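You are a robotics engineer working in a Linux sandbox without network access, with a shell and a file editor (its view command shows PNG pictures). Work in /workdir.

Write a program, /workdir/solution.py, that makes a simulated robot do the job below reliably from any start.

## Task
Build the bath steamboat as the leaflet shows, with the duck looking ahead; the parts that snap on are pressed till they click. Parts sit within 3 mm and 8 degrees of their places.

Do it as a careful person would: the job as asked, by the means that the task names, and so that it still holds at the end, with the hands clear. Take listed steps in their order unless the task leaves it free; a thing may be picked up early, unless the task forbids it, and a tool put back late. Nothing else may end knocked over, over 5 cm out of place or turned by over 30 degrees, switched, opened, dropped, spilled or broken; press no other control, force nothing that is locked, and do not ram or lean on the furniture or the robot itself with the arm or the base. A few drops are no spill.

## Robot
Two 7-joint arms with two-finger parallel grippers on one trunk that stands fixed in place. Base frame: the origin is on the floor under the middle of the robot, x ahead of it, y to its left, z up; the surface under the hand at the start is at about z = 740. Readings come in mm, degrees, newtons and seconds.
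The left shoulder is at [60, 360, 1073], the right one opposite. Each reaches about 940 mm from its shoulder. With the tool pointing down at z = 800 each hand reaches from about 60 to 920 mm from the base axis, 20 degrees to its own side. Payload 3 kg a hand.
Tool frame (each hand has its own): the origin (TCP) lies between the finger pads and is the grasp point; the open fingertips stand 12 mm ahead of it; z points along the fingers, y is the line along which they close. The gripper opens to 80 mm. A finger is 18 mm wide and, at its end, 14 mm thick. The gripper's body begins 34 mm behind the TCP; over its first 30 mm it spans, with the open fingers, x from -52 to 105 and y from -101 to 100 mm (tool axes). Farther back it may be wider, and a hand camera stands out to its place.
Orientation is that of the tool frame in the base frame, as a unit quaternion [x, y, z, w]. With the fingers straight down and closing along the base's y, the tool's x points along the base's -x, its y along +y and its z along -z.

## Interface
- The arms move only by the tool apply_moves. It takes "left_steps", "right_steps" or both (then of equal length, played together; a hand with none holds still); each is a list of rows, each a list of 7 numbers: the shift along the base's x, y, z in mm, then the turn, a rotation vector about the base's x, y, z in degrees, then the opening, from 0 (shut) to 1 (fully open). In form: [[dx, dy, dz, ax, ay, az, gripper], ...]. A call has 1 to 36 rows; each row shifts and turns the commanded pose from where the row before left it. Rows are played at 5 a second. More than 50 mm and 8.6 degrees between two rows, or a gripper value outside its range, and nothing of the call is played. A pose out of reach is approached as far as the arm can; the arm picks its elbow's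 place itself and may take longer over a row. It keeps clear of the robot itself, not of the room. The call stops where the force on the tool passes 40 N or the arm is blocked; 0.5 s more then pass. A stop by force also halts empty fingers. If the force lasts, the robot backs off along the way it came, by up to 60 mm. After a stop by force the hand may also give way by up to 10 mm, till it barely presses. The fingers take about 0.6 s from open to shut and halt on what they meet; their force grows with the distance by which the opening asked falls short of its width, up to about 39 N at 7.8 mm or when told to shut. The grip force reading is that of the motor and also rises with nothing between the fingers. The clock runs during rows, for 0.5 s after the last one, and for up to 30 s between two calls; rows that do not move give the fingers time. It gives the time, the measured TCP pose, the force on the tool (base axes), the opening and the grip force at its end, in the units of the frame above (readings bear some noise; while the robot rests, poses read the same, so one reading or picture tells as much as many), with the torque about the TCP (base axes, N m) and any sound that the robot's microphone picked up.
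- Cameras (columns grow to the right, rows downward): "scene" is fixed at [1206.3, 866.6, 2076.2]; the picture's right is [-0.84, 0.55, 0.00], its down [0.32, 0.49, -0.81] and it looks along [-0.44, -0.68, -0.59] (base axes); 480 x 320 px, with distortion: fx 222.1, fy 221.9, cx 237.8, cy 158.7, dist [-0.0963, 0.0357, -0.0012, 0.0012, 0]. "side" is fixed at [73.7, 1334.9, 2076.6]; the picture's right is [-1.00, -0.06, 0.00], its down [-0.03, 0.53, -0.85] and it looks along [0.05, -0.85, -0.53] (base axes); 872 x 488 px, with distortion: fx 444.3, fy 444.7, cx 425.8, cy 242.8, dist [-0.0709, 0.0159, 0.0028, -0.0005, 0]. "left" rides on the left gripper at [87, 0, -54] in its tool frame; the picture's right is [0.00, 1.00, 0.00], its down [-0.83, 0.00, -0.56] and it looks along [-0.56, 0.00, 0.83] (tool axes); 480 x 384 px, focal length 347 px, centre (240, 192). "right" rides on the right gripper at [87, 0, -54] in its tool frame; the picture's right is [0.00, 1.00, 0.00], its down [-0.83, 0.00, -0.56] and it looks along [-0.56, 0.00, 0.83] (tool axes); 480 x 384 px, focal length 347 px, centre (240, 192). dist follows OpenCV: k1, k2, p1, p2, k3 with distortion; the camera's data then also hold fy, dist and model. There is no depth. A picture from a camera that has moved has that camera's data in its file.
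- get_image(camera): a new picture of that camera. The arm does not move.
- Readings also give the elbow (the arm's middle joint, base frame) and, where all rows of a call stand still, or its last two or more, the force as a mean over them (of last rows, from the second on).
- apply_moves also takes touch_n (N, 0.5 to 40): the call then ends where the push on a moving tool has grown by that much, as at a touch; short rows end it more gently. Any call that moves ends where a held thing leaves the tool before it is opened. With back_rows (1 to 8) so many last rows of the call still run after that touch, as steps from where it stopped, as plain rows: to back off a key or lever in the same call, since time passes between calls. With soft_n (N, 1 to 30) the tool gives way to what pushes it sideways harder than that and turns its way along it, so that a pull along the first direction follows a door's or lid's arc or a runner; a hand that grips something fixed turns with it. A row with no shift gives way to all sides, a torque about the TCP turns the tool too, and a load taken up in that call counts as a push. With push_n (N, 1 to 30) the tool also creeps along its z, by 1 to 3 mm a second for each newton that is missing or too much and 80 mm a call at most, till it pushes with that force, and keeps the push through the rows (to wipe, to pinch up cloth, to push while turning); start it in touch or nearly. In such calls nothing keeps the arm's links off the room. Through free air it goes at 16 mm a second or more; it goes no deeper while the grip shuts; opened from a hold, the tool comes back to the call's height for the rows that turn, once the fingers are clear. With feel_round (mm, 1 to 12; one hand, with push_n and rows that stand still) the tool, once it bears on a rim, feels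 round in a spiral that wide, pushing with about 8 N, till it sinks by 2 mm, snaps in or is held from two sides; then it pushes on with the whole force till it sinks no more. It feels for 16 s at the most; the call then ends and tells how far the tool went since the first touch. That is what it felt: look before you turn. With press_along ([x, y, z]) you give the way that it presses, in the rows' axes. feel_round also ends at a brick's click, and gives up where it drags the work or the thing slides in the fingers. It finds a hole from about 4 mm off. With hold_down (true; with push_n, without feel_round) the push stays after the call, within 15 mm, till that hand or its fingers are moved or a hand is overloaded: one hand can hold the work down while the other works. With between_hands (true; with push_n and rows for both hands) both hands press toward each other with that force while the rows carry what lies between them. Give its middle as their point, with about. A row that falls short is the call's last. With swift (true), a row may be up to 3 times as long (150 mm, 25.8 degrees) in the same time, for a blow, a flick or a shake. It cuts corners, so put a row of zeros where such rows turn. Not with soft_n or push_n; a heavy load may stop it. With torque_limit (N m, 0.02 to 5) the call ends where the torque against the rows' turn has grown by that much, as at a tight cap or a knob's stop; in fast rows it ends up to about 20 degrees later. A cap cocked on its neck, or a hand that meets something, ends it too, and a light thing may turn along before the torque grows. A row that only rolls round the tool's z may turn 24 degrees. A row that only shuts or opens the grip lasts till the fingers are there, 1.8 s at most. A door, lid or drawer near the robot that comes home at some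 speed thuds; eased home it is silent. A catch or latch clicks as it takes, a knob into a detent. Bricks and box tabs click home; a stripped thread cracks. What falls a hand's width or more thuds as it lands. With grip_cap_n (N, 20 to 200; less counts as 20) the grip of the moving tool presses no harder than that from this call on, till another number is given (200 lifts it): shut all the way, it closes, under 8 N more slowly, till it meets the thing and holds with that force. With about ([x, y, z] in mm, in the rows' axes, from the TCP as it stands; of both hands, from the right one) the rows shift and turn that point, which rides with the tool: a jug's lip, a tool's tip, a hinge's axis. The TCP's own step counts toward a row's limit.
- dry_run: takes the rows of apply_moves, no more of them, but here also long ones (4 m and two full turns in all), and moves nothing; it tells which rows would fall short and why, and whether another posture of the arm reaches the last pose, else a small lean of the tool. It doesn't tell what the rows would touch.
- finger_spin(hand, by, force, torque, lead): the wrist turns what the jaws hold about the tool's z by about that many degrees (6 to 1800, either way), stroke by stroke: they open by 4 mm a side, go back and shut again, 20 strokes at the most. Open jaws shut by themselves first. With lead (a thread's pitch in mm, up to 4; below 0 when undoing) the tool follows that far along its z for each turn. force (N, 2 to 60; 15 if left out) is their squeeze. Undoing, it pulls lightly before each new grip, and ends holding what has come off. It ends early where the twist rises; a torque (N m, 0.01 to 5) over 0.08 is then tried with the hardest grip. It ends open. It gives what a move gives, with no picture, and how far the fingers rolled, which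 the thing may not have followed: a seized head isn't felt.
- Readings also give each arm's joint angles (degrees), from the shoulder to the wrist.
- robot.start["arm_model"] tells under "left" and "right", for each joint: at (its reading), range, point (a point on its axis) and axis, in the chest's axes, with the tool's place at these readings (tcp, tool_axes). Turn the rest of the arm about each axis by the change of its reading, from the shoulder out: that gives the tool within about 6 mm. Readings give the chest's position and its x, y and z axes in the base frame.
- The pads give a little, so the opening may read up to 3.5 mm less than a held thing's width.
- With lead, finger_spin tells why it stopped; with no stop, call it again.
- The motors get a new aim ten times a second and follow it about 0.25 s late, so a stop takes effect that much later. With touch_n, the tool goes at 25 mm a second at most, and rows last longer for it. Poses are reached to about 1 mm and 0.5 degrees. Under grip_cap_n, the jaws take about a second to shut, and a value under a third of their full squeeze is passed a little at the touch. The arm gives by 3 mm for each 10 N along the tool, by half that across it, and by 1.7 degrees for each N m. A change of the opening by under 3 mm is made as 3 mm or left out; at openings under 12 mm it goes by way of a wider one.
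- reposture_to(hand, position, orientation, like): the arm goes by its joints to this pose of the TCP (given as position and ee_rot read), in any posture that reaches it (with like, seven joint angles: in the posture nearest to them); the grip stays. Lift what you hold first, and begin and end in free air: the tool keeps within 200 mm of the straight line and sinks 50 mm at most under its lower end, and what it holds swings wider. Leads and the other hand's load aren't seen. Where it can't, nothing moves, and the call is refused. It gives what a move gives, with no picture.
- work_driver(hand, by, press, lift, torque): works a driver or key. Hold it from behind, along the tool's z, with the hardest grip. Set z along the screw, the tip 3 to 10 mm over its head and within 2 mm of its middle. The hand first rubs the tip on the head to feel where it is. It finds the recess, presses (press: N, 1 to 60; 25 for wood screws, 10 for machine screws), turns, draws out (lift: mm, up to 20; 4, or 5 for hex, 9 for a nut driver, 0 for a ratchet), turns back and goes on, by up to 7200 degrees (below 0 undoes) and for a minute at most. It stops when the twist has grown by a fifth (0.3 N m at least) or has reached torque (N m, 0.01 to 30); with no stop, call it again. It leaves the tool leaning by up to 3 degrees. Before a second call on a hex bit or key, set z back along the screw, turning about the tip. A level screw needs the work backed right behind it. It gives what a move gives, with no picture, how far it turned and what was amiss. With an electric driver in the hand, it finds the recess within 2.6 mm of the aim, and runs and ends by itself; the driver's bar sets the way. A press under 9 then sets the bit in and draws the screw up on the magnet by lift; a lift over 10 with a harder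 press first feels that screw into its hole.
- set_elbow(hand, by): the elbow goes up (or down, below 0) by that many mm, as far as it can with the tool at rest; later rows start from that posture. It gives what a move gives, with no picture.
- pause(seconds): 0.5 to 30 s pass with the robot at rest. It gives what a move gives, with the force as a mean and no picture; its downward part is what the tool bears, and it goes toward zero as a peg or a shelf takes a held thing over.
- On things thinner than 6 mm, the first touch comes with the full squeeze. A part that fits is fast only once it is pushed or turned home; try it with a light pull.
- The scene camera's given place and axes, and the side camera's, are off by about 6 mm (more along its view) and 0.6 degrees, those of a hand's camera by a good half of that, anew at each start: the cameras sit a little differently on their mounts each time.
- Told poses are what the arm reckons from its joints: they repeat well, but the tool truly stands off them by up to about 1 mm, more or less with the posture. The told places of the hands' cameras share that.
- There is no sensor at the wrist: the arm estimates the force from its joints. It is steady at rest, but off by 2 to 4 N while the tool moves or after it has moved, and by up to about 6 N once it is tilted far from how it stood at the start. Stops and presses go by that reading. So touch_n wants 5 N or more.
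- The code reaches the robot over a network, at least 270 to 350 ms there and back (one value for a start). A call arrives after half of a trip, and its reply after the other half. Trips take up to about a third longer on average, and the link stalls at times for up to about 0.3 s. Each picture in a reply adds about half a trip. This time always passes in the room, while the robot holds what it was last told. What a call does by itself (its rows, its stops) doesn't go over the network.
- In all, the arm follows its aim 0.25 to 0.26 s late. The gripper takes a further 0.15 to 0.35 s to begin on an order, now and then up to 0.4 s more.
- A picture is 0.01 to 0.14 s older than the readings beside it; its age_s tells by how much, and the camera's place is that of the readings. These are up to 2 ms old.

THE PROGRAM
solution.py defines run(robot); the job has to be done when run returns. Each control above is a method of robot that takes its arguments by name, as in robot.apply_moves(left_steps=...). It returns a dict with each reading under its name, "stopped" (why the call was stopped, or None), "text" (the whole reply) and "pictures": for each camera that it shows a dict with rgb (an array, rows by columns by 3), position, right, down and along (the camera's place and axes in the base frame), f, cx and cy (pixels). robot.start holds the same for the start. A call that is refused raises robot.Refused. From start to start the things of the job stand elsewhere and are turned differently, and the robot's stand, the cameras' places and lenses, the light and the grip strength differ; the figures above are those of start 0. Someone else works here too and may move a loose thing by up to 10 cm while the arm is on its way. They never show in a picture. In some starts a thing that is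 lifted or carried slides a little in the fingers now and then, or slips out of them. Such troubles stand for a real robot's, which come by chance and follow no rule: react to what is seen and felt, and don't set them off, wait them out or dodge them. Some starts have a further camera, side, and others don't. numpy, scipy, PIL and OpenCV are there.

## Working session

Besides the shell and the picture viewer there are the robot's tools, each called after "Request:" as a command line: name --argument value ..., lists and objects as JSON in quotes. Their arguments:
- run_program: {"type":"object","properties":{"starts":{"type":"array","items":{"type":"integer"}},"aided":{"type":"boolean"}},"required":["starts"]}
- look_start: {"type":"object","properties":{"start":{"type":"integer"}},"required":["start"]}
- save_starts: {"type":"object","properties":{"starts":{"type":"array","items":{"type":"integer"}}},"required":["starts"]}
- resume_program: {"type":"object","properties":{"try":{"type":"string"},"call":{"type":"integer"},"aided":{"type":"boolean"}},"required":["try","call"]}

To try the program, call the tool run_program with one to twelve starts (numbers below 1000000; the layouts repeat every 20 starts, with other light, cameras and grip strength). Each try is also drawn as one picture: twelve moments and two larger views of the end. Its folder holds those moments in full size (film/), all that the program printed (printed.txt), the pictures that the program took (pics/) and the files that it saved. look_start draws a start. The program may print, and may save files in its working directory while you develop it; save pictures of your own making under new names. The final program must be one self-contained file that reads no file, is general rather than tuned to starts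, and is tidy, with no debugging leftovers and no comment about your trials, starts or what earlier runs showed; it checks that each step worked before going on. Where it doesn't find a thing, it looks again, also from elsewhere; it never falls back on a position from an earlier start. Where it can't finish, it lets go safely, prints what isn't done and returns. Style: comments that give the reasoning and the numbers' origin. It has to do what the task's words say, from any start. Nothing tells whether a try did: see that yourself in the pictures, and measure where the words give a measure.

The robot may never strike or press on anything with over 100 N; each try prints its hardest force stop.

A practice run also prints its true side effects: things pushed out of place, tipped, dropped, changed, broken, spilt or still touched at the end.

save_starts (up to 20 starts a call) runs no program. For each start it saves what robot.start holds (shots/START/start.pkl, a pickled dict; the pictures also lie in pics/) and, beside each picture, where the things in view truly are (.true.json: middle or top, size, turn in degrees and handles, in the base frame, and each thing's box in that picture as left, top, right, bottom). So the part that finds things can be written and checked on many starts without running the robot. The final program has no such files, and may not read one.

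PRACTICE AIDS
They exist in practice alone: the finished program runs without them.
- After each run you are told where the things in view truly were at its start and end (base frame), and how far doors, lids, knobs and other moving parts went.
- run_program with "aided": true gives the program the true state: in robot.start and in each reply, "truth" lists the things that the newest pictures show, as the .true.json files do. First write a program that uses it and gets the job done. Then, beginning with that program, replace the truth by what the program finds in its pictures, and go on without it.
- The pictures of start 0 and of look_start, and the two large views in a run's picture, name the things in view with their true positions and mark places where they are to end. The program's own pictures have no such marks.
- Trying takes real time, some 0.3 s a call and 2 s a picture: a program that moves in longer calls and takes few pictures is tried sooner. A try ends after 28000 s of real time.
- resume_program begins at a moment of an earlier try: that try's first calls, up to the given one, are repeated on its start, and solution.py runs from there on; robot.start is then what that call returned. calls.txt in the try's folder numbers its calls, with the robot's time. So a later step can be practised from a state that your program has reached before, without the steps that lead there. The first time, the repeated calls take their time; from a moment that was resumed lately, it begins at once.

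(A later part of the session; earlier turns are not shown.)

```bash
cd /workdir && cat src/c_see.py src/c_seek.py
```

```text
# ======================================================================================
# Pictures, and fitting shapes to their edges
# ======================================================================================

# The hand camera's nominal pose in the tool frame (columns: right, down, along).
CAMERA = pose((86.7, 0, -53.9), Rotation.from_matrix([[0, -0.827, -0.562], [1, 0, 0], [0, -0.562, 0.827]]).as_matrix())


# What each colour may look like once the picture is balanced on the table's wood:
# the ranges of hue (degrees), saturation, brightness (the wood's is 1) and lead over the grey around.
WOOD = np.array([1.19, 1.0, 0.73])
ANY = (-999, 999)
COLOURS = dict(red=((-18, 12), (0.25, 2), (0.1, 9)), orange=((9, 35), (0.5, 2), (0.1, 9)),
               brown=((14, 28), (0.33, 2), (0.1, 9)), yellow=((34, 68), (0.5, 2), (0.1, 9)),
               green=((85, 175), (0.18, 2), (0.1, 9)), blue=((195, 240), (0.3, 2), (0.1, 9)),
               white=(ANY, (-1, 0.19), (0.55, 9), (1.2, 999)), steel=(ANY, (-1, 0.19), (0.45, 9), (1.2, 999)),
               grey=(ANY, (-1, 0.24), (0.1, 9)), black=(ANY, ANY, (-1, 0.42)),
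               wood=((24, 66), (0.23, 0.58), (0.5, 9)))
PALETTE = list(COLOURS)


def wood_colour(views):
    """The mean colour of the table top in these pictures, leaving out what is too bright to tell."""
    rgb = np.vstack([view.rgb[::4, ::4] for view in views])
    hue, saturation, value = cv2.split(cv2.cvtColor(rgb.astype('f'), cv2.COLOR_RGB2HSV))
    return np.median(rgb[(abs(hue - 42) < 18) & (abs(saturation - 0.33) < 0.22) & (abs(value - 180) < 70)], axis=0)


class View:
    """One picture with the place of its camera."""

    def __init__(self, picture, arm, opening):
        self.rgb, self.arm = picture['rgb'], arm
        axes = np.array([picture['right'], picture['down'], picture['along']]).T
        self.told = pose(picture['position'], Rotation.from_matrix(axes).as_matrix())
        self.opening = round(float(opening))
        self.f, self.centre = picture['f'], np.array([picture['cx'], picture['cy']]) - 0.5
        self.size = np.array(self.rgb.shape[1::-1])
        # Colour counts for more than brightness, since shadows change the brightness alone.
        rgb = np.sqrt(self.rgb.astype('f') / 255 + 0.02)
        grey = rgb.mean(2, keepdims=True)
        self.tones = cv2.GaussianBlur(grey + 2.0 * (rgb - grey), (0, 0), 0.6)

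    @property
    def camera(self):
        return self.arm.level @ self.told @ self.arm.mount

    @property
    def tool(self):
        return self.arm.level @ self.told @ inv(CAMERA)

    @property
    def screens(self):
        """What is always in the way of this view."""
        return [(fingers(self.opening), self.tool)]

    def match(self):
        """For each colour: how well each pixel matches it, from 0 to 1."""
        rgb = (self.rgb * WOOD / WOOD[0] / self.arm.wood).astype('f')
        # In sunlight red and then green run into their ceiling; they are made up as if for wood.
        clipped = (self.rgb > 248) & (self.rgb[..., 2:] < 245)
        for k in (1, 0):
            rgb[..., k] = np.maximum(rgb[..., k], clipped[..., k] * rgb[..., k + 1] * WOOD[k] / WOOD[k + 1])
        hue, saturation, value = cv2.split(cv2.cvtColor(cv2.GaussianBlur(rgb, (0, 0), 0.6), cv2.COLOR_RGB2HSV))
        # Steel and white differ from the grey tray by being brighter than the grey around them.
        window = (int(70 * self.scale(self.on_level(self.centre, TABLE)[0])) | 1,) * 2
        grey = np.float32(saturation < 0.22)
        lead = value * (cv2.blur(grey, window) + 0.3) / (cv2.blur(value * grey, window) + 0.12)
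        channels = (hue + 60) % 360 - 60 - 6 * clipped[..., 0], saturation + 0.07 * clipped[..., 1], value, lead
        return {name: np.prod([np.clip(np.minimum(x - low, high - x) / blur + 0.5, 0, 1, dtype='f')
                               for x, (low, high), blur in zip(channels, ranges, (4, 0.1, 0.3, 0.2))], axis=0)
                for name, ranges in COLOURS.items()}

    def scale(self, point):
        """Pixels for each mm at this point."""
        return self.f / max(apply(inv(self.camera), point)[2], 1.0)

    def paint(self, things, size=None, origin=0, zoom=1.0):
        """Draws things (shape, pose), far solids first; a pixel gets 1 + its colour's number.

        This is done three times as fine, since a polygon's border pixels are all filled."""
        canvas = np.zeros(3 * np.array(size or self.rgb.shape[:2]), np.uint8)
        for shape, T in things:
            local = apply(inv(self.camera) @ T, shape.corners)
            pixels = (local[:, :2] / np.maximum(local[:, 2:], 5.0) * self.f + self.centre - origin) * zoom
            outlines = np.split(np.int32(16 * (3 * pixels + 1)), shape.splits)
            for k in np.argsort(-np.linalg.norm(apply(T, shape.centres) - self.camera[:3, 3], axis=1)):
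                cv2.fillConvexPoly(canvas, cv2.convexHull(outlines[k]), 1 + PALETTE.index(shape.colours[k]), shift=4)
        return canvas[1::3, 1::3]

    def project(self, points):
        local = apply(inv(self.camera), points)
        return local[..., :2] / np.maximum(local[..., 2:], 1e-3) * self.f + self.centre

    def shows(self, pixels, border=3):
        return ((pixels > border) & (pixels < self.size - 1 - border)).all(-1)

    def on_level(self, pixels, z):
        """Where the rays through these pixels meet the height z."""
        rays = np.c_[(np.reshape(pixels, (-1, 2)) - self.centre) / self.f, np.ones(np.size(pixels) // 2)]
        rays = rays @ self.camera[:3, :3].T
        return self.camera[:3, 3] + rays * ((z - self.camera[2, 3]) / np.minimum(rays[:, 2], -1e-3))[:, None]


def sample(image, pixels):
    flat = pixels.reshape(len(pixels), -1, 2).astype('f')
    values = cv2.remap(image, flat, None, cv2.INTER_LINEAR, borderMode=cv2.BORDER_REPLICATE)
    return values.reshape(pixels.shape[:-1] + image.shape[2:])


class Edges:
    """The edges that a shape shows in a view, and the steps of colour found across them."""

    def __init__(self, view, shape, T, reach, screens=()):
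        edge, eye = shape.edge, apply(inv(T), view.camera[:3, 3])
        to_eye = unit(eye - edge['point'])
        front1, front2 = (edge['n1'] * to_eye).sum(1), (edge['n2'] * to_eye).sum(1)
        outline = (front1 > 0) != (front2 > 0)
        crease = edge['sharp'] & (np.minimum(front1, front2) > 0.15)
        index = np.flatnonzero((outline | crease) & view.shows(view.project(apply(T, edge['point']))))
        stride = max(1, len(index) // shape.samples)
        index = index[::stride]
        index = index[~shape.hides(eye, edge['point'][index])]
        for other, place in screens:
            to_other = inv(place) @ T
            index = index[~other.hides(apply(to_other, eye), apply(to_other, edge['point'][index]))]
        self.view, self.index, self.local, self.outline = view, index, edge['point'][index], outline[index]
        self.pixel = view.project(apply(T, self.local))
        along = view.project(apply(T, self.local + 0.1 * edge['along'][index])) - self.pixel
        self.length = np.linalg.norm(along, axis=1) * 10 * edge['length'][index] * stride       # px of edge
        along = unit(along)
        outward = view.project(apply(T, self.local + 0.1 * (edge['n1'] + edge['n2'])[index])) - self.pixel
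        self.normal = along[:, ::-1] * [1, -1]
        self.normal *= np.where((self.normal * outward).sum(1) < 0, -1, 1)[:, None]
        self.offset, self.strength = np.zeros((2, len(index), 1))
        if len(index):
            self._find_steps(along, int(np.ceil(reach)))

    def _find_steps(self, along, reach):
        """Keeps the three strongest steps on each normal, to a fraction of a pixel."""
        across = np.arange(-reach - 2, reach + 3)
        grid = (self.pixel[:, None, None] + across[:, None, None] * self.normal[:, None, None]
                + np.array([-1.5, 0, 1.5])[:, None] * along[:, None, None])
        profile = sample(self.view.tones, grid).mean(2)
        slope = np.linalg.norm(profile[:, 2:] - profile[:, :-2], axis=2)
        before, here, after = slope[:, :-2], slope[:, 1:-1], slope[:, 2:]
        peak = np.where((here >= before) & (here > after), here, 0)
        fine = across[2:-2] + 0.5 * (before - after) / np.minimum(before - 2 * here + after, -1e-6)
        best = np.argsort(-peak, axis=1)[:, :3]
        peak = np.take_along_axis(peak, best, 1)
        self.offset = np.where(peak > 0, np.take_along_axis(fine, best, 1), 0)
        # Grain makes steps of about 0.02, a real edge 0.1 and more.
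        self.strength = peak ** 2 / (peak ** 2 + 0.07 ** 2) * np.sqrt(peak / (peak[:, :1] + 1e-6))

    def misses(self, T, spread):
        """For the pose T: how far each edge is from the step it likely belongs to (px), and how surely."""
        moved = ((self.view.project(apply(T, self.local)) - self.pixel) * self.normal).sum(1)
        miss = self.offset - moved[:, None]
        odds = self.strength * np.exp(-0.5 * (miss / spread) ** 2)
        total = odds.sum(1) + 1e-9
        return (odds * miss).sum(1) / total, total / (total + 0.3)

    def slopes(self, T):
        """Pixels along the normals for each mm that the points move, and the points themselves."""
        world = apply(T, self.local)
        local = apply(inv(self.view.camera), world)
        depth = local[:, 2:]
        rate = np.c_[self.normal, -(self.normal * local[:, :2]).sum(1) / depth[:, 0]] * self.view.f / depth
        return rate @ self.view.camera[:3, :3].T, world


def step_slopes(rate, points, origin):
    """Pixels for each of the six parts of a step about origin (see nudge)."""
    return np.c_[rate, np.radians(np.cross(points - origin, rate))]


@functools.lru_cache(None)
def fingers(opening):
    return Shape(finger_solids(opening, fuller=1), spacing=100)


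def fit(shape, T, views, prior, reaches, others=(), arm=None):
    """Moves the shape till its edges lie on those in the pictures.

    prior(T) gives what is known besides, as (slopes, misses) in units of its own doubt. `reaches` are the
    distances (mm) that are searched, one after the other; `others` are things (shape, pose) that may hide it.
    The arm's reckoning is off by up to 1 mm with its posture, so each view but the first may be shifted a bit.
    With an arm, the place of that arm's camera on its mount is fitted as well.
    Gives the pose and, for each view, the share of the edges that were found in it."""
    slips = np.zeros((len(views), 3))
    doubt = np.r_[3, 3, 6, 0.4, 0.4, 0.4, [0.01] * 3, [0.3 if arm else 0.6] * (slips.size - 3)]     # mount, views
    for reach in reaches:
        edges = []
        for view, slip in zip(views, slips):
            pixels = max(reach * view.scale(apply(T, shape.middle)), 2.0)
            edges.append((Edges(view, shape, shift(*slip) @ T, pixels, [*view.screens, *others]), 0.4 * pixels))
        for _ in range(4):
            slopes, misses = prior(T)
            off = np.r_[difference(arm.mount, np.eye(4)) if arm else np.zeros(6), slips.ravel()]
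            rows = [np.c_[slopes, np.zeros((len(misses), len(doubt))), misses],
                    np.c_[np.zeros((len(doubt), 6)), np.diag(1 / doubt), -off / doubt]]
            for k, (edge, spread) in enumerate(edges):
                miss, sure = edge.misses(shift(*slips[k]) @ T, spread)
                rate, points = edge.slopes(T)
                camera = edge.view.camera
                mount = -step_slopes(rate, points, camera[:3, 3]) @ np.kron(np.eye(2), camera[:3, :3]) * bool(arm)
                # Neighbours err alike: 12 px of edge count as one measurement.
                weight = np.sqrt(sure * edge.length / 12) / (0.2 + 0.5 * spread)
                rows.append(np.c_[step_slopes(rate, points, T[:3, 3]), mount, np.kron(np.eye(len(views))[k], rate), miss]
                            * weight[:, None])
            rows = np.vstack(rows)
            step = np.linalg.solve(rows[:, :-1].T @ rows[:, :-1], rows[:, :-1].T @ rows[:, -1])
            T, slips = nudge(T, step[:6]), slips + step[12:].reshape(-1, 3)
            if arm:
                arm.mount = arm.mount @ nudge(np.eye(4), step[6:12])
    return T, np.array([edge.length @ edge.misses(shift(*slip) @ T, 1.0)[1] / max(edge.length.sum(), 10)
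                        for (edge, _), slip in zip(edges, slips)])


def near(T0, doubt, frame=None):
    """A prior for fit(): the pose is T0, give or take `doubt` (mm and degrees, along the frame's axes)."""
    slopes = np.kron(np.eye(2), (T0 if frame is None else frame)[:3, :3].T) / np.array(doubt, float)[:, None]
    return lambda T: (slopes, slopes @ difference(T0, T))


# ======================================================================================
# Finding parts
# ======================================================================================

def resting(T0, shape, floor):
    """A prior for fit(): the shape is about at T0, lies on the floor, and is level if it stands or can roll.

    Both give way if the pictures disagree, as for a part that leans on a rim."""
    loose = near(T0, [20, 20, 10, 15, 15, 20])

    def prior(T):
        corners = apply(T, shape.corners)
        above = corners[:, 2] - floor(corners)
        lowest = above.argmin()
        axis = T[:3, 2]
        stands = abs(axis[2]) > 0.9
        askew = np.degrees(np.cross(axis, unit(axis * (Z if stands else X + Y))))
        weights = 1 / np.hypot([0.7, 0.6, 0.6], [0.2 * above[lowest], *[0.3 * np.linalg.norm(askew)] * 2])
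        weights[1:] *= stands or shape.round
        slopes = np.vstack([step_slopes(Z[None], corners[[lowest]], T[:3, 3]), np.eye(6)[3:5]])
        return (np.vstack([loose(T)[0], slopes * weights[:, None]]),
                np.r_[loose(T)[1], np.r_[-above[lowest], askew[:2]] * weights])
    return prior


class Evidence:
    """How much each pixel of a view speaks for each colour of a part: the log of how much likelier
    it is as that colour than as a sample of its surroundings. What other things cover counts a bit against."""

    def __init__(self, view, part, others, scale):
        self.view, self.part = view, part
        self.open = cv2.dilate(view.paint([*view.screens, *others]), np.ones((3, 3))) == 0
        window = (int(4 * part.radius * scale) | 1,) * 2
        self.maps = {}
        for colour in set(part.colours):
            match = view.match[colour]
            stray = 0.25 if colour == 'steel' else 0.1           # steel may mirror anything
            odds = ((1 - stray) * match + stray) / (0.7 * cv2.blur(match * self.open, window) + 0.3)
            self.maps[1 + PALETTE.index(colour)] = np.where(self.open, np.log(odds), -0.1).astype('f')

    def weigh(self, T):
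        """For the part at T: the evidence (in mm² of sure pixels), the share of pixels that match, and the share seen."""
        view, part = self.view, self.part
        painted = view.paint([(part, T)])
        scale = view.scale(apply(T, part.middle))
        total = sum(values[painted == label].sum() for label, values in self.maps.items())
        matched = sum(view.match[PALETTE[label - 1]][(painted == label) & self.open].sum() for label in self.maps)
        seen = np.count_nonzero(painted[self.open])
        inside = view.shows(view.project(apply(T, part.corners)), 0).mean()
        return total / scale ** 2, matched / max(seen, 1), inside * seen / max(np.count_nonzero(painted), 1)

    def seeds(self, scale):
        """The pixels around which the part's colours gather, as (strength, pixel). All of them beat one alone."""
        spread = min(0.45 * self.part.radius, 25) * scale
        density = sum(np.sqrt(cv2.GaussianBlur(np.maximum(values, 0), (0, 0), spread, borderType=cv2.BORDER_CONSTANT))
                      for label, values in self.maps.items() if PALETTE[label - 1] != 'black')
        peaks = (density == cv2.dilate(density, np.ones((int(3 * spread) | 1,) * 2))) & (density > 0.3)
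        return [(density[v, u], np.array([u, v], float)) for v, u in zip(*np.nonzero(peaks))]

    def guesses(self, pixel, floor, fallen):
        """Tries the part at every rest and heading around the pixel. Gives the best few as (odds, pose)."""
        view, part = self.view, self.part
        spot = view.on_level(pixel, TABLE + 15)[0]
        half, slack = 26, 14                             # px of a drawing, in which the part's radius is 22
        zoom = 22 / (part.radius * view.scale(spot))
        warp = np.c_[np.eye(2) * zoom, half + slack - pixel * zoom]
        around = {label: cv2.warpAffine(cv2.GaussianBlur(values, (0, 0), 0.4 / zoom), warp,
                                        (2 * (half + slack) + 1,) * 2, borderValue=-0.1)
                  for label, values in self.maps.items()}
        found = []
        for number, rest in enumerate(part.rests if fallen else part.rests[:part.usual]):
            height = -apply(rest, part.corners - part.middle)[:, 2].min()
            middle = view.on_level(pixel, floor(spot[None])[0] + height)[0]
            folds = sum(np.allclose((rest @ twin)[2, :3], rest[2, :3]) for twin in part.twins)
            tries = []
            for yaw in np.arange(0, 360 / folds, 10):
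                T = shift(*middle) @ turn(Z, yaw) @ rest @ shift(*-part.middle)
                drawn = view.paint([(part, T)], (2 * half + 1,) * 2, pixel - half / zoom, zoom)
                sums = sum(cv2.matchTemplate(values, (drawn == label).astype('f'), cv2.TM_CCORR)
                           for label, values in around.items())
                _, best, _, at = cv2.minMaxLoc(sums)
                moved = view.on_level(pixel + (np.array(at) - slack) / zoom, middle[2])[0] - middle
                tries.append((best, 1.0 if number < part.usual else 0.35, shift(*moved) @ T))
            sums = np.array([best for best, _, _ in tries])
            found += [tries[k] for k in np.flatnonzero((sums >= np.roll(sums, 1)) & (sums >= np.roll(sums, -1)))]
        found.sort(key=lambda guess: -guess[0] * guess[1])
        return [(odds, T) for best, odds, T in found[:6] if best > max(0.6 * found[0][0], 20)]


def off_centre(view, point):
    """How far out in the picture a point is: 0 in the middle, 1 at the border or behind a finger."""
    to_tool = inv(view.tool)
    behind = view.screens[0][0].hides(apply(to_tool, view.camera[:3, 3]), apply(to_tool, [point]), shrink=-3)[0]
    return max(abs(view.project(point) / view.size * 2 - 1).max(), behind)


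def search(part, views, others, floor, allowed, fallen=True):
    """Looks for a part in these views, wherever allowed(point). Gives its likeliest pose, or None."""
    seeds, evidence = [], {}
    for view in views:
        scale = view.scale(view.on_level(view.centre, TABLE)[0])
        evidence[view] = Evidence(view, part, others, scale)
        for density, pixel in evidence[view].seeds(scale):
            spot = view.on_level(pixel, TABLE + 15)[0]
            if allowed(spot) and off_centre(view, spot) < min(off_centre(v, spot) for v in views) + 0.1:
                seeds.append((density, pixel, view))
    best, found = 0, None
    for _, pixel, view in sorted(seeds, key=lambda seed: -seed[0])[:12]:
        for odds, T in evidence[view].guesses(pixel, floor, fallen):
            showing = [view] + [v for v in views if v is not view and off_centre(v, apply(T, part.middle)) < 0.85]
            T, edges = fit(part, T, showing, resting(T, part, floor), (3 + part.radius / 12, 4, 2.5, 1.5), others)
            amount, matched, seen = evidence[view].weigh(T)
            quality = odds * amount * edges.mean() ** 2
            if quality > best and edges[0] > 0.48 and matched > 0.5 and seen > 0.4 and allowed(apply(T, part.middle)):
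                best, found = quality, T
    return found
```

```bash
cd /workdir && cat src/c_table.py src/d_arm.py
```

```text
# ======================================================================================
# The table and what stands on it
# ======================================================================================

class Grid:
    """A map of the arms' reach on the table; its rows run along x, its columns along y."""
    LOW, HIGH = np.array([340, -820]), np.array([1160, 820])

    def __init__(self, cell):
        self.cell, self.size = cell, tuple((self.HIGH - self.LOW) // cell)

    def index(self, points):
        at = np.clip(np.rint((np.asarray(points)[..., :2] - self.LOW) / self.cell), 0, np.subtract(self.size, 1))
        return at[..., 0].astype(int), at[..., 1].astype(int)

    def points(self, z):
        xy = np.moveaxis(np.indices(self.size), 0, -1) * self.cell + self.LOW
        return np.dstack([xy, np.full(self.size, z)])

    def polygon(self, points):
        """The cells inside the convex hull of these points."""
        outline = cv2.convexHull(np.int32(16 * (points[:, 1::-1] - self.LOW[::-1]) / self.cell))
        return cv2.fillConvexPoly(np.zeros(self.size, np.uint8), outline, 1, shift=4) > 0

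    def disc(self, radius):
        return cv2.getStructuringElement(cv2.MORPH_ELLIPSE, (2 * round(radius / self.cell) + 1,) * 2)

    def grown(self, mask, by):
        return (cv2.dilate if by > 0 else cv2.erode)(np.uint8(mask), self.disc(abs(by))) > 0

    def distance_to(self, mask):
        return self.cell * cv2.distanceTransform(np.uint8(~mask), cv2.DIST_L2, 5)

    def taken_from(self, other):
        """A map from the other grid, in this one."""
        return cv2.resize(other.astype('f'), self.size[::-1], interpolation=cv2.INTER_NEAREST)


COARSE, FINE = Grid(4), Grid(1)


class Table:
    """What stays put: the table top, the two trays, and tall things at the back such as the leaflet."""

    def __init__(self, views, hull):
        wood, seen, *floors = self._plan_views(views, ['wood', None, *TRAYS])
        self.trays = [self._find_tray(views, rim, colour, wood) for rim, colour in zip(TRAYS.values(), floors)]
        outlines = [apply(T, rim.corners) for rim, T in self.trays]
        trays = COARSE.polygon(outlines[0]) | COARSE.polygon(outlines[1])
        places = COARSE.points(TABLE)
        _, patches, sizes, _ = cv2.connectedComponentsWithStats(np.uint8(COARSE.grown((wood > 0.5) | trays, -8)))
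        top = places[patches == 1 + sizes[1:, cv2.CC_STAT_AREA].argmax()]
        self.top = COARSE.polygon(np.vstack([top, top + 300 * X]))
        # Whatever is big, not wood and runs on out of sight is taken to rise like the leaflet: at 70 degrees.
        strange = self.top & (cv2.medianBlur(np.uint8(wood > 0.5), 9) == 0) & (seen > 0.5)
        strange &= ~COARSE.grown(trays | COARSE.polygon(apply(hull, HULL.corners)), 12)
        strange = COARSE.grown(COARSE.grown(strange, -12), 12)
        _, patches = cv2.connectedComponents(np.uint8(strange))
        beyond = COARSE.grown((seen < 0.5) & (places[..., 0] > np.vstack(outlines)[:, 0].max()), 8)
        self.tall = np.maximum.accumulate(strange & np.isin(patches, patches[beyond]))
        rise = np.cumsum(self.tall, 0) * COARSE.cell * np.tan(np.radians(70))
        rise = cv2.dilate(np.minimum(rise, 280).astype('f'), np.ones((1, 9)))
        before = ~np.maximum.accumulate(COARSE.grown(self.top, 20)) & self.top.any(0)       # the air at the near edge
        self.ground = FINE.taken_from(TABLE - 200 * before)
        self.ground[FINE.polygon(outlines[0]) | FINE.polygon(outlines[1])] = TABLE + TRAY_FLOOR
        self.heights = self.ground + FINE.taken_from(rise)
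        for rim, T in self.trays:
            raise_heights(self.heights, rim, T)
        # How far each place is from the edge of what was seen of the table.
        self.inland = COARSE.distance_to(~self.top | self.tall | (cv2.medianBlur(np.uint8(seen > 0.5), 5) == 0))

    @staticmethod
    def _plan_views(views, colours):
        """Maps of these colours (None: of what is seen at all), each place from the view most nearly above it."""
        places = COARSE.points(TABLE + TRAY_FLOOR)
        maps, nearest = np.zeros((len(colours), *COARSE.size), 'f'), np.full(COARSE.size, np.inf)
        for view in views:
            pixels = view.project(places)
            distance = np.linalg.norm(places - view.camera[:3, 3], axis=2)
            better = view.shows(pixels) & (sample(view.paint(view.screens), pixels) == 0) & (distance < nearest)
            nearest[better] = distance[better]
            for plan, colour in zip(maps, colours):
                plan[better] = sample(cv2.blur(view.match[colour], (3, 3)), pixels)[better] if colour else 1
        return maps

    @staticmethod
    def _find_tray(views, rim, colour, wood):
        """The tray is where its colour lies inside its outline, and wood outside."""
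        guesses, across = [], np.moveaxis(np.indices((121, 121)) - 60, 0, -1) * COARSE.cell
        for yaw in range(-45, 45, 2):
            out = (abs(across @ turn(Z, yaw)[:2, :2]) - rim.corners.max(0)[:2]).max(2)
            score = (cv2.filter2D(colour, -1, np.float32(abs(out + 12) < 12), borderType=cv2.BORDER_CONSTANT)
                     + cv2.filter2D(wood, -1, np.float32(abs(out - 12) < 12), borderType=cv2.BORDER_CONSTANT))
            guesses.append((score.max(), yaw, COARSE.points(TABLE).reshape(-1, 3)[score.argmax()]))
        _, yaw, place = max(guesses, key=lambda guess: guess[0])
        T = shift(*place) @ turn(Z, yaw)
        views = sorted(views, key=lambda view: off_centre(view, place))[:3]
        return rim, fit(rim, T, views, near(T, [20, 20, 0.05, 0.02, 0.02, 5]), (10, 6, 3, 2))[0]

    def floor(self, points):
        """The height of the table, or of a tray's floor, under these points."""
        on_tray = [(abs(apply(inv(T), points)[:, :2]) < rim.corners.max(0)[:2] - 2).all(1) for rim, T in self.trays]
        return TABLE + TRAY_FLOOR * np.any(on_tray, axis=0)

    def holds(self, point):
        """Whether a part can lie here."""
        return self.top[COARSE.index(point)] and not self.tall[COARSE.index(point)]


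def raise_heights(heights, shape, T):
    """Enters the upper side of a shape into a map of heights."""
    planes = shape.planes @ inv(T)
    for solid, faces in zip(shape.solids, np.split(planes, shape.plane_start[1:])):
        corners = apply(T, solid)
        (i0, i1), (j0, j1) = FINE.index([corners.min(0) - 1, corners.max(0) + 1])
        xy = np.moveaxis(np.mgrid[i0:i1 + 1, j0:j1 + 1], 0, -1) + FINE.LOW
        roofs = faces[faces[:, 2] > 0.05]
        top = np.minimum((-(xy @ roofs[:, :2].T + roofs[:, 3]) / roofs[:, 2]).min(2), corners[:, 2].max())
        sides = ConvexHull(corners[:, :2]).equations
        inside = (xy @ sides[:, :2].T + sides[:, 2]).max(2) < 0.3
        patch = heights[i0:i1 + 1, j0:j1 + 1]
        patch[inside] = np.maximum(patch, np.maximum(top, corners[:, 2].min()))[inside]
# ======================================================================================
# The arms: kinematics and moves
# ======================================================================================

DOWN = pose(axes=np.diag([-1.0, 1.0, -1.0]))       # fingers down, camera toward the robot
WIDEST = 80.0                                      # the gripper's full opening


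class Trouble(Exception):
    """A step has not worked out; whoever catches this looks again and tries anew."""


class Chain:
    """An arm's joints, from the model that the robot gives."""

    def __init__(self, model, chest):
        self.at = np.array(model['at'])
        self.low, self.high = np.array(model['range']).T
        self.axes, self.points = unit(model['axis']), apply(chest, model['point'])
        self.tool = chest @ pose(model['tcp'], Rotation.from_matrix(np.array(model['tool_axes']).T).as_matrix())
        self.cross = np.array([np.cross(np.eye(3), axis) for axis in self.axes])
        self.shoulder = self.points[0]

    def forward(self, joints):
        """For rows of joint angles: the tool's poses, and each joint's axis and a point on it."""
        angle = np.radians(joints - self.at)[..., None, None]
        turns = np.eye(3) + np.sin(angle) * self.cross + (1 - np.cos(angle)) * (self.cross @ self.cross)
        R, p = np.eye(3), np.zeros(3)
        axes, points = np.zeros((2, len(joints), 7, 3))
        for j in range(7):
            axes[:, j], points[:, j] = R @ self.axes[j], R @ self.points[j] + p
            R = R @ turns[:, j]
            p = points[:, j] - R @ self.points[j]
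        T = np.tile(np.eye(4), (len(joints), 1, 1))
        T[:, :3, :3], T[:, :3, 3] = R @ self.tool[:3, :3], R @ self.tool[:3, 3] + p
        return T, axes, points

    def solve(self, goals, rounds=25):
        """Joint angles with the elbow up for each of the goals, and the miss (mm) that is left.

        Damped least squares. The last joint turns freely here; room() tells if it is in range."""
        joints = np.tile([0.0, 30, 0, 100, 0, 50, 0], (len(goals), 1))
        joints[:, 0] = self.axes[0, 2] * heading((goals[:, :3, 3] - self.shoulder).T)
        T, axes, _ = self.forward(joints)
        joints[:, 6] = np.degrees(np.arctan2((np.cross(T[:, :3, 1], goals[:, :3, 1]) * axes[:, 6]).sum(1),
                                             (T[:, :3, 1] * goals[:, :3, 1]).sum(1)))
        lever = 200                                  # mm that a radian of the tool's turn counts for
        for _ in range(rounds):
            T, axes, points = self.forward(joints)
            twist = np.radians(rotvec(goals[:, :3, :3] @ T[:, :3, :3].transpose(0, 2, 1)))
            miss = np.c_[goals[:, :3, 3] - T[:, :3, 3], lever * twist]
            size = np.linalg.norm(miss, axis=1)
            if size.max() < 0.1:
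                break
            J = np.concatenate([np.cross(axes, T[:, None, :3, 3] - points), lever * axes], axis=2)
            damping = (20 + 0.1 * size ** 2)[:, None, None] * np.eye(6)
            step = np.degrees(J @ np.linalg.solve(J.transpose(0, 2, 1) @ J + damping, miss[..., None]))[..., 0]
            joints += step / np.maximum(1, abs(step).max(1, keepdims=True) / 25)
            joints[:, :6] = np.clip(joints[:, :6], self.low[:6], self.high[:6])
        middle = (self.low[6] + self.high[6]) / 2
        joints[:, 6] = (joints[:, 6] - middle + 180) % 360 - 180 + middle
        return joints, size

    def room(self, joints):
        """Degrees that the tightest joint has left to its limit."""
        return np.minimum(joints - self.low, self.high - joints).min(-1)


class Arm:
    """One arm with its gripper and camera."""

    def __init__(self, robot, side):
        self.robot, self.side, self.reading = robot, side, robot.start
        chest = pose(robot.start['chest position'], np.transpose(robot.start['chest axes']))
        self.chain = Chain(robot.start['arm_model'][side], chest)
        self.opening = float(self.read('grip_width'))
        self.heard = []
        self.part = self.grip = None                 # what the hand holds, and how
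        self.mount = np.eye(4)                       # the camera's true pose in its told frame
        self.level = np.eye(4)                       # the shift by which this arm sees the table at TABLE
        self.wood = None                             # the table's colour to this camera
        # The tool's told place and the camera's disagree by about a millimetre. All that is
        # seen is in the camera's terms, so the tool's readings are brought into these.
        self.offsets = []

    def read(self, name):
        return np.array(self.reading[f'{self.side}_{name}'], float)

    @property
    def offset(self):
        return np.median(self.offsets[-5:] or [np.zeros(3)], axis=0) + self.level[:3, 3]

    @property
    def tool(self):
        return pose(self.read('position') + self.offset, Rotation.from_quat(self.read('ee_rot')).as_matrix())

    def look(self):
        view = View(self.robot.get_image(camera=self.side)['pictures'][self.side], self, self.read('grip_width'))
        self.offsets.append((view.told @ inv(CAMERA))[:3, 3] - self.read('position'))
        return view

    def _note(self, reply):
        self.reading = reply
        self.heard += str(reply.get('heard', '')).replace(',', ' ').split()
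        return reply['stopped']

    def play(self, way, rest=0, **options):
        """Goes through the poses, one a row, and stands for `rest` rows. Gives why it stopped, if so."""
        way = [self.tool, *way]
        steps = [difference(b, a) for a, b in zip(way, way[1:])] + [np.zeros(6)] * rest
        rows = [[*map(float, step), self.opening / WIDEST] for step in steps]
        for first in range(0, len(rows), 36):
            stopped = self._note(self.robot.apply_moves(**{self.side + '_steps': rows[first:first + 36]}, **options))
            if stopped:
                return stopped
        return None

    @staticmethod
    def must(stopped):
        if stopped:
            raise Trouble(stopped)

    def go(self, goal, step=30, **options):
        """In a straight line, by `step` mm a row."""
        return self.play(line(self.tool, goal, step), **options)

    def settle(self, goal, within=0.6):
        """Closes in on a goal nearby. The joints stick by about 0.5 mm, so this is tried thrice at most."""
        for _ in range(3):
            distance, angle = gap(self.tool, goal)
            if distance < within and angle < within:
                return
            self.must(self.go(goal, step=15, rest=1))
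        if max(gap(self.tool, goal)) > 2.5:
            raise Trouble('the arm falls short of its goal')

    def set_opening(self, width):
        self.opening = float(np.clip(width, 0, WIDEST))
        return self.play([], rest=1)

    def reposture(self, goal, joints):
        self._note(self.robot.reposture_to(hand=self.side, position=(goal[:3, 3] - self.offset).tolist(),
                                           orientation=Rotation.from_matrix(goal[:3, :3]).as_quat().tolist(),
                                           like=joints.tolist()))

    def way_to(self, goal, joints):
        """A straight way to the goal, on which the hand turns as it would if the joints went
        straight to theirs. The shortest turn could wind the wrist into its limit."""
        start, now = self.tool, self.read('joint angles')
        part = np.linspace(0, 1, 2 + int(max(gap(start, goal)[0] / 15, abs(joints - now).max() / 4)))
        way = self.chain.forward(now + part[:, None] * (joints - now))[0]
        early, late = difference(start, way[0]), difference(goal, way[-1])
        way = np.array([nudge(T, (1 - t) * early + t * late) for T, t in zip(way, part)])
        way[:, :3, 3] = start[:3, 3] + part[:, None] * (goal[:3, 3] - start[:3, 3])
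        return way


def line(start, goal, step):
    """Poses from start (left out) to goal, `step` mm or 8 degrees apart at most (a row may turn 8.6)."""
    distance, angle = gap(start, goal)
    count = int(max(distance / step, angle / 8)) + 1
    return [nudge(start, difference(goal, start) * (k + 1) / count) for k in range(count)]


def paced(way, step=40):
    """Thins out a close-set way (its start is left out) to rows of `step` mm or 8 degrees."""
    way = [way[0]] + [T for a, b in zip(way, way[1:]) for T in line(a, b, step / 8)]
    rows, last = [], way[0]
    for T, following in zip(way[1:], way[2:]):
        distance, angle = gap(last, following)
        if distance > step or angle > 8.3:
            rows.append(last := T)
    return rows + [way[-1]]
```

```bash
cd /workdir && cat src/e_plan.py
```

```text
# ======================================================================================
# Planning: which arm takes a part how, and where it puts it. Choices are ranked by costs
# that stand for risk: 0 is comfortable, 3 is about as risky as one more regrasp.
# ======================================================================================

REGRASP = 3.0
BACK = 62.0                   # from this far back along the tool's z, the camera has the grasp point in mid-picture
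HAND_GAP = 5.0                # between an open finger and a part that is handed over

# Where on the pad (x, z) the part is met. Near the floor only the pad's lowest corner gets down to it.
ON_PAD = np.array([(0, z) for z in (-4, 0, 3, 5.5, 7.5, 9, 10)] + [
    (side * x, z) for side in BOTH for x, z in ((3, 2), (3, 5.5), (3, 8), (5, 5.5), (5, 7.5), (5, 9), (6.5, 7), (6.5, 9.5))])

# A grip: the tool's pose in the part's frame and the width between the pads, the same two before the
# fingers close, a cost, and the number of the aim, which grips share if they differ only in the place on the pad.
GRIP = [('pose', 'd', (4, 4)), ('width', 'd'), ('start', 'd', (4, 4)), ('span', 'd'), ('cost', 'd'), ('aim', 'i')]
# kind 'home' or 'table': the goal is the part's pose. Kind 'hand': the goal is the other hand's grip.
Leg = collections.namedtuple('Leg', 'cost arm grip kind goal', defaults=[None] * 4)


def excess(value, unit_of_cost):
    return (np.maximum(value, 0) / unit_of_cost) ** 2


def closing_lines(hold, up):
    """The lines along which the fingers can close on a hold, as (line, twist).

    One line is made level for the way the part lies now, since near the floor a slant would keep one finger
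    too high. Where there is no room for it, the hand may come twisted and turn the part as it closes."""
    if hold.across is None:
        lines = [turn(Z, angle)[:3, 0] for angle in range(0, 180, 15)]
        level = unit(np.cross(up, Z)) if abs(up[2]) < 0.9 else None
    else:
        lines = [hold.across]
        level = unit(hold.across - up * (up @ hold.across)) if abs(up @ hold.across) < 0.4 else None
    twists = [] if level is None else [0, -6, 6, -13, 13] + [-25, 25, -40, 40] * (hold.width < 20)
    return [(side * across, twist) for side in BOTH for across, twist in
            [*zip(lines, itertools.repeat(0)), *zip(itertools.repeat(level), twists)]]


def grips_for(part, up):
    """All grips on a part that lies with this side up (in its own frame)."""
    pitches = np.array([turn(Y, pitch) for pitch in np.arange(0, 360, 7.5)])
    margin = np.minimum(9 - abs(ON_PAD[:, 0]), 12 - ON_PAD[:, 1])
    grips, count = [], itertools.count()
    for hold in HOLDS[part]:
        backs = np.array([shift(-x, 0, -z - hold.lead) for x, z in ON_PAD])
        for across, twist in closing_lines(hold, up):
            side = unit(np.cross(across, X if abs(across[2]) > 0.5 else -Z))
            twisted = shift(*hold.point) @ turn(up, twist) @ inv(shift(*hold.point))
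            skew = np.radians(abs(twist) + (0 if hold.across is None else angle_between(abs(across), hold.across)))
            widest = hold.width / np.cos(skew) + 21 * np.tan(skew) + 1.6
            for aim in pose(hold.point, np.c_[side, across, np.cross(side, across)]) @ pitches:
                if twist and aim[:3, 2] @ up > -0.6:
                    continue
                x, y, z = (apply(inv(twisted @ aim), part.skin(2.5)) - backs[:, None, :3, 3]).transpose(2, 0, 1)
                spans = 2 * (abs(y) * ((abs(y) < widest / 2 + 35) & (z < 13) & (abs(x) < 10.5))).max(1)
                at_palm = ((z < -43) | (z < -31) & (abs(x) < 23)).any(1)
                cost, number = hold.cost + bool(twist) + excess(np.degrees(skew), 22) + excess(8 - margin, 4), next(count)
                grips += [(aim @ backs[k], hold.width, twisted @ aim @ backs[k], max(spans[k] - 0.8, hold.width), cost[k], number)
                          for k in np.flatnonzero((spans < widest) & ~at_palm)]
    return np.rec.array(grips, dtype=GRIP)


class Room:
    """What stands on the table, as maps of heights with ever wider margins round the things."""
    MARGINS = (1.5, 3, 6, 12)
    GAPS = {2: 1.2, 4: 0.3, 7: 0}                   # between an open finger and the part, with their costs

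    def __init__(self, table, things):
        self.table, heights = table, table.heights.copy()
        for shape, T in things:
            raise_heights(heights, shape, T)
        self.heights, standing = heights, np.where(heights > table.ground, heights, 0)
        self.free = COARSE.distance_to(COARSE.taken_from(cv2.dilate(standing, FINE.disc(2))) > 0)
        self.maps = np.array([np.maximum(table.ground + 0.3, cv2.dilate(standing, FINE.disc(margin)) + min(margin, 3) * 0.7)
                              for margin in self.MARGINS], 'f')
        self.wide = cv2.dilate(COARSE.taken_from(self.maps[-1]), COARSE.disc(40))

    def headroom(self, tools, cloud, maps, openings=None):
        """For each map and each of the tool's poses: how far the cloud's lowest point is above the map."""
        result = np.zeros((len(maps), len(tools)))
        for first in range(0, len(tools), 500):
            some = slice(first, first + 500)
            points = np.repeat(cloud[None].astype('f'), len(tools[some]), axis=0)
            if openings is not None:
                points[..., 1] += np.where(cloud[:, 1] < 0, -0.5, 0.5) * openings[some, None]
            points = points @ tools[some, :3, :3].transpose(0, 2, 1).astype('f') + tools[some, None, :3, 3].astype('f')
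            at = np.ravel_multi_index(FINE.index(points), FINE.size)
            result[:, some] = [(points[..., 2] - heights.take(at)).min(1) for heights in maps]
        return result

    def clearance(self, tools, load=np.zeros((0, 3))):
        """How far the hand and its load are above all that stands within 50 mm of them."""
        points = np.vstack([HAND_CLOUD, load]) @ tools[:, :3, :3].transpose(0, 2, 1) + tools[:, None, :3, 3]
        return (points[..., 2] - np.maximum(self.wide[COARSE.index(points)], TABLE)).min(1)

    def finger_costs(self, tools, widths):
        """The cost of having the fingers round a part at these poses, and the best opening to come and go with."""
        costs, worst = [], np.zeros(len(tools))
        for gap_, cost in self.GAPS.items():
            ok = np.isfinite(worst) & (widths + 2 * gap_ <= WIDEST)
            tight = self.headroom(tools[ok], FINGER_CLOUD, self.maps, widths[ok] + 2 * gap_) < 0
            worst[~ok] = np.inf
            worst[ok] = np.maximum(worst[ok], np.select(tight, [np.inf, 2, 0.5, 0.1]))
            costs.append(worst + cost)
        return np.min(costs, axis=0), widths + 2 * np.array(list(self.GAPS))[np.argmin(costs, axis=0)]

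    def palm_costs(self, tools):
        """The cost of having the rest of the hand at these poses and on the way there."""
        tight = [self.headroom(tools @ shift(z=-back), PALM.skin(10), self.maps[2:]) < 3 for back in (0, BACK / 2)]
        return np.select(np.any(tight, axis=0), [np.inf, 0.7])

    def arm_costs(self, arm, tools):
        """The cost of reaching these poses: the arm is soft when nearly straight (elbow at 27 degrees)."""
        costs = np.full(len(tools), np.inf)
        near_enough = np.linalg.norm(tools[:, :3, 3] - 200 * tools[:, :3, 2] - arm.chain.shoulder, axis=1) < 830
        if near_enough.any():
            joints, miss = arm.chain.solve(tools[near_enough])
            wrist = arm.chain.forward(joints)[2][:, 4]
            spare = np.array([arm.chain.room(joints), joints[:, 3] - 27, wrist[:, 2] - self.wide[COARSE.index(wrist)]])
            cost = excess(np.subtract([[25], [45], [110]], spare), np.array([[10], [20], [20]])).sum(0)
            possible = (miss < 1) & (spare > [[6], [9], [75]]).all(0)
            costs[near_enough] = np.where(possible, cost + excess(25 - joints[:, 5], 20), np.inf)
        return costs

    def costs(self, arms, places, grips):
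        """The cost of holding a part, for each arm, each place of the part and each grip."""
        costs = np.full((len(arms), len(places), len(grips)), np.inf)
        # The fingers close along a fairly level line and point more or less down.
        upward = np.einsum('pi,gij->jpg', places[:, 2, :3], grips.pose[:, :3, :3])
        place, grip = np.nonzero((abs(upward[1]) < 0.35) & (upward[2] < -0.08))
        tools = places[place] @ grips.pose[grip]
        _, some, same = np.unique(np.c_[place, grips.aim[grip]], axis=0, return_index=True, return_inverse=True)
        reach = np.array([self.arm_costs(arm, tools[some])[same.ravel()] for arm in arms])
        cost = np.where(np.isfinite(reach).any(0), excess(angle_between(tools[:, :3, 2], -Z), 45), np.inf)
        ok = np.isfinite(cost)
        cost[ok] += self.finger_costs(tools[ok], grips.width[grip[ok]])[0]
        ok = np.isfinite(cost)
        cost[ok] += self.palm_costs(tools[ok])
        costs[:, place, grip] = reach + cost
        return costs

    def spots(self, shoulder, count=3):
        """Places on the table or a tray with much room round them, within easy reach."""
        places = COARSE.points(0)
        places[..., 2] = COARSE.taken_from(self.table.ground)
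        score = (excess(100 - self.free, 25) + excess(100 - self.table.inland, 20)
                 + excess(np.linalg.norm((places - shoulder)[..., :2], axis=2) - 600, 70))
        score[(self.free < 40) | (self.table.inland < 45)] = np.inf
        found = []
        while len(found) < count and np.isfinite(score.min()):
            found.append(places.reshape(-1, 3)[score.argmin()])
            score[np.linalg.norm(places - found[-1], axis=2) < 80] = np.inf
        return found


FINGER_CLOUD = np.vstack([(Shape(finger_solids(0)[:3]).skin(4) + 0.01 * Y) * [1, side, 1] for side in BOTH])
HAND_CLOUD = np.vstack([PALM.skin(20), fingers(WIDEST).corners, fingers(0).corners])


def thinned(costs, grips, most, each=3):
    """The numbers of the cheapest grips, no more than `each` for one aim."""
    taken, order = collections.Counter(), []
    for k in np.argsort(costs)[:np.isfinite(costs).sum()]:
        taken[grips.aim[k]] += 1
        if taken[grips.aim[k]] <= each:
            order.append(k)
    return np.array(order[:most], int)


def laid(part, rest, spot, yaw):
    """The pose of a part that is 1 mm short of lying on this spot."""
    T = turn(Z, yaw) @ rest @ shift(*-part.middle)
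    return shift(*spot) @ shift(z=1 - apply(T, part.corners)[:, 2].min()) @ T


@functools.lru_cache(None)
def swept_fingers(width):
    """The room that the fingers need to open from a grip and draw back."""
    inner = np.array([[1, 0, 1]])
    return Shape([(colour, np.vstack([points, points * inner + np.sign(points * Y) * width / 2]))
                  for colour, points in finger_solids(width + 2 * HAND_GAP)], spacing=100)


def clash_costs(givers, takers):
    """For each pair of grips on one part: the cost of having both hands there at once."""
    costs = np.full((len(takers), len(givers)), np.inf)
    palm = PALM.skin(14)[PALM.skin(14)[:, 2] > -140]
    for k, giver in enumerate(givers):
        for j, place in enumerate(inv(giver.pose) @ takers.pose):
            if place[2, 2] < 0.2:                     # the hands come from well apart
                own, tips = swept_fingers(giver.width), apply(place, swept_fingers(takers.width[j]).skin(4))
                fine = own.depths(tips).min()
                if fine > 2:
                    body = apply(place, palm)
                    rough = min(PALM.depths(np.vstack([tips, body])).min(), own.depths(body).min())
                    costs[j, k] = excess(6 - fine, 3) + excess(20 - rough, 9) if rough > 7 else np.inf
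    return costs


class Planner:
    """Finds the legs by which a part gets to one of the goals, which have the given costs."""

    def __init__(self, room, arms, part, T, goals, goal_costs=0.0):
        self.room, self.arms, self.part, self.start = room, arms, part, T
        self.goals, self.goal_costs = np.array(goals), np.reshape(goal_costs, (-1, 1))
        self.grips = grips_for(part, T[2, :3])
        self.plain = self.grips[(self.grips.pose == self.grips.start).all((1, 2))]
        # A part is put down as it lies now, or on another of its sides.
        self.rests = [pose(axes=T[:3, :3]) if T[2, :3] @ part.twin_near(rest, T)[2, :3] > 0.8 else rest for rest in part.rests]

    def first_leg(self, failed=()):
        """The best way to go on from where the part lies. `failed` lists legs that did not work."""
        coming = self.grips.copy()
        coming.pose, coming.width = coming.start, coming.span
        costs = self.room.costs(self.arms, self.start[None], coming)[:, 0] + self.grips.cost
        for leg in failed:
            alike = (self.grips.start[:, :3, :3] * leg.grip.start[:3, :3]).sum((1, 2)) > 2.9
            costs[self.arms.index(leg.arm), alike] += REGRASP / 2
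        some = thinned(costs.min(0), self.grips, 250)
        return self.best(self.grips[some], costs[:, some])

    def held_leg(self, arm, grip):
        """The best way to go on for an arm that holds the part."""
        return self.best(np.rec.array([tuple(grip)], dtype=GRIP), np.array([[0 if a is arm else np.inf] for a in self.arms]))

    def best(self, grips, so_far):
        ways = [(0, 'home', self.homing), (REGRASP, 'hand', self.handing)]
        ways += [(REGRASP * (1.3 if k < self.part.usual else 3), 'table', functools.partial(self.laying, rest))
                 for k, rest in enumerate(self.rests) if self.part is not MAST or abs(rest[2, 2]) < 0.5]
        leg = Leg(np.inf)
        for toll, kind, way in ways:
            # What is left to do after a regrasp costs about 1 at the least.
            some = so_far.min(0) + toll + bool(toll) * (REGRASP if kind == 'table' and leg.kind == 'hand' else 1) < leg.cost
            if some.any():
                goals, costs = way(grips[some])
                costs = costs + so_far[:, None, some] + toll
                if costs.min(initial=np.inf) < leg.cost:
                    arm, goal, grip = np.unravel_index(costs.argmin(), costs.shape)
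                    leg = Leg(costs.min(), self.arms[arm], grips[some][grip], kind, goals[goal])
        return leg

    # Each of the three ways gives its goals, and the costs to the end for each arm, goal and grip.

    def homing(self, grips):
        # A leaning hand swerves when it presses, since the arm is softer along the tool than across it.
        lean = angle_between(np.einsum('pij,gj->pgi', self.goals[:, :3, :3], grips.pose[:, :3, 2]), -Z)
        presses = self.part in STEPS and STEPS[self.part].snaps
        costs = self.room.costs(self.arms, self.goals, grips)
        return self.goals, costs + self.goal_costs + excess(lean, 12 if presses else 25)

    def takers(self):
        """Good grips for the last leg, and their costs for each arm."""
        grips = self.plain[angle_between(self.plain.pose[:, :3, 2] @ self.goals[0, :3, :3].T, -Z) < 10]
        costs = self.homing(grips)[1].min(1) + grips.cost if len(self.goals) < ROUND else np.tile(grips.cost, (2, 1))
        some = thinned(costs.min(0) + angle_between(grips.pose[:, :3, 2], -Z) / 20, grips, 100, each=2)
        return grips[some], costs[:, some]

    def handing(self, grips):
        takers, costs = self.takers
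        return takers, clash_costs(grips, takers) + costs[::-1, :, None]

    @functools.lru_cache(8)
    def places(self, rest):
        """Poses in which the part can be put down with this side up, and the costs from there on."""
        shoulder = min((arm.chain.shoulder for arm in self.arms), key=lambda at: np.linalg.norm(at - self.start[:3, 3]))
        places = np.array([laid(self.part, np.array(rest), spot, yaw)
                           for spot in self.room.spots(shoulder) for yaw in range(0, 360, 30)]).reshape(-1, 4, 4)
        lying = shift(z=-1) @ places
        sample_ = self.room.costs(self.arms, lying[:12:4], self.plain).min((0, 1), initial=np.inf)
        grips = self.plain[thinned(sample_ + self.plain.cost, self.plain, 80)]
        onward = self.homing(grips)[1].min(1)
        if onward.min(initial=np.inf) > REGRASP:
            onward = np.minimum(onward, REGRASP + self.handing(grips)[1].min(1, initial=np.inf))
        costs = self.room.costs(self.arms, lying, grips) + (onward + grips.cost)[:, None]
        return places, costs.min((0, 2), initial=np.inf)

    def laying(self, rest, grips):
        places, onward = self.places(tuple(map(tuple, rest)))
        return places, self.room.costs(self.arms, places, grips) + onward[:, None]

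    def meeting(self, giver, giving, taking):
        """Where and how to hold the part out to the other hand: both hands lean apart like a V,
        low over a clear piece of table, so that a part that slips has not far to fall."""
        taker = self.arms[self.arms[0] is giver]
        up, apart = unit(-giving[:3, 2] - taking[:3, 2]), unit(taking[:3, 2] - giving[:3, 2])
        apart *= np.sign(giver.chain.shoulder[1])
        level = inv(pose((giving[:3, 3] + taking[:3, 3]) / 2, np.c_[np.cross(apart, up), apart, up]))
        turns = np.array([turn(Z, yaw) @ turn(Y, lean) @ turn(X, bias) @ level
                          for yaw in (-40, -20, 0, 20, 40) for lean in (0, -25) for bias in (-15, 0, 15)])
        spots = np.array(list(itertools.product(range(600, 800, 60), range(-240, 241, 60), TABLE + np.array([80, 120, 170]))))
        at = COARSE.index(spots)
        safety = excess(120 - self.room.table.inland[at], 25) + excess(50 - self.room.free[at], 50) + (spots[:, 2] - TABLE) / 80
        poses = np.array([shift(*spot) @ turns for spot in spots]).reshape(-1, 4, 4)
        costs = np.repeat(safety, len(turns))
        for arm, grip in ((giver, giving), (taker, taking)):
            for back in (0, BACK + 40):
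                ok = np.isfinite(costs)
                tools = poses[ok] @ grip @ shift(z=-back)
                costs[ok] += self.room.arm_costs(arm, tools) / 2
                low = self.room.headroom(tools, HAND_CLOUD, self.room.maps[3:])[0]
                costs[ok] += np.where(low > 15, excess(35 - low, 25), np.inf)
        if np.isinf(costs.min()):
            raise Trouble('there is no room to hand the part over')
        return poses[costs.argmin()], costs.min()


def best_stroke(room, arms, part, T):
    """A stroke of the shut fingers that takes a hemmed-in part to where it has more room.

    The fingertips push it from behind or, where they can't get there, roll it from on top; it then goes
    half as far as they do. Gives the arm, the tool's first pose, its shift and whether it is on top; or None."""
    def crowding(points):
        at, reach = COARSE.index(points), min(np.linalg.norm(points.mean(0) - arm.chain.shoulder) for arm in arms)
        return excess(25 - room.free[at].min(), 8) + excess(120 - room.table.inland[at].min(), 35) + excess(reach - 830, 40)

    skin, strokes = apply(T, part.skin(2.5)), []
    for yaw, far in itertools.product(range(0, 360, 15), (21, 45)):
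        frame = shift(*apply(T, HOLDS[part][0].point)) @ turn(Z, yaw)
        path = skin + np.arange(3, far + 1, 3)[:, None, None] * frame[:3, 0]
        cost = crowding(path[-1]) - crowding(skin) + far / 60
        if cost > 0 or (room.heights[FINE.index(path)] > path[..., 2] + 2.5).any():
            continue
        local = apply(inv(frame), skin)
        swath = local[abs(local[:, 1]) < 10]
        summit = swath[swath[:, 2] > swath[:, 2].max() - 0.5].mean(0)
        for spin, lean in itertools.product((0, 90, 180, 270), (5, 20, 35, -15)):
            R = turn(Y, lean) @ turn(Z, spin) @ DOWN
            tips = apply(R, FINGER_CLOUD)
            front = tips[tips[:, 2] < tips[:, 2].min() + np.ptp(swath[:, 2]), 0].max()
            level = frame @ shift(z=swath[:, 2].max() - tips[:, 2].min())
            strokes.append((cost + excess(abs(lean), 35), level @ shift(swath[:, 0].min() - 4 - front) @ R,
                            (far + 4) * frame[:3, 0], False))
            if lean == 5 and spin % 180 and far < 30:                     # the tips' long side leads
                strokes.append((cost + 2, level @ shift(summit[0] + 6 - front) @ R, 2 * far * frame[:3, 0], True))
    if not strokes:
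        return None
    costs, starts, ways, on_top = map(np.array, zip(*strokes))

    def along(share):
        return np.array([shift(*share * way) @ start for start, way in zip(starts, ways)])
    spare = np.min([room.headroom(along(share), FINGER_CLOUD, room.maps[:1])[0] for share in (0, 0.33, 0.67, 1)], axis=0)
    starts[:, 2, 3] -= np.where(on_top, 0, spare - 0.7)
    costs += np.where(spare > np.where(on_top, -0.5, 3.7), room.palm_costs(starts) + room.palm_costs(along(1)), np.inf)
    costs = np.array([costs + room.arm_costs(arm, starts) for arm in arms])
    arm, k = np.unravel_index(costs.argmin(), costs.shape)
    return (arms[arm], starts[k], ways[k], on_top[k]) if np.isfinite(costs.min()) else None


def berths(room, arms, places):
    """Places for the hull with their costs, the best first; and the cost of the place where it is.

    Each seat should be in easy reach of the arm that is nearer to its part. The boat grows 170 mm
    tall, so it should keep a hand's half width from the parts that go on late."""
    hull = places[HULL]
    poses = np.array([hull] + [shift(x, y, TABLE) @ turn(Z, yaw) for yaw in range(0, 360, 15)
                               for x in range(540, 800, 20) for y in range(-240, 241, 20)])
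    outline = COARSE.index(HULL.skin(15) @ poses[:, :3, :3].transpose(0, 2, 1) + poses[:, None, :3, 3])
    free, inland = room.free[outline].min(1), room.table.inland[outline].min(1)
    costs = excess(35 - free, 12) + excess(70 - inland, 20)
    for part in STEPS:
        lies = apply(places[part], part.middle)
        shoulder = min((arm.chain.shoulder for arm in arms), key=lambda at: np.linalg.norm(at - lies))
        seats = (poses @ part.seat)[:, :2, 3]
        costs += excess(np.linalg.norm(seats - shoulder[:2], axis=1) - 660, 120)
        along, beside = np.einsum('pi,pij->jp', lies[:2] - poses[:, :2, 3], poses[:, :2, :2])
        costs += excess(110 - np.hypot(np.maximum(abs(along) - 110, 0), np.maximum(abs(beside) - 40, 0)), 40)
    stay, costs = costs[0], np.where((free > 12) & (inland > 30), costs, np.inf)
    best = np.argsort(costs)[:40]
    return poses[best], costs[best], stay
```

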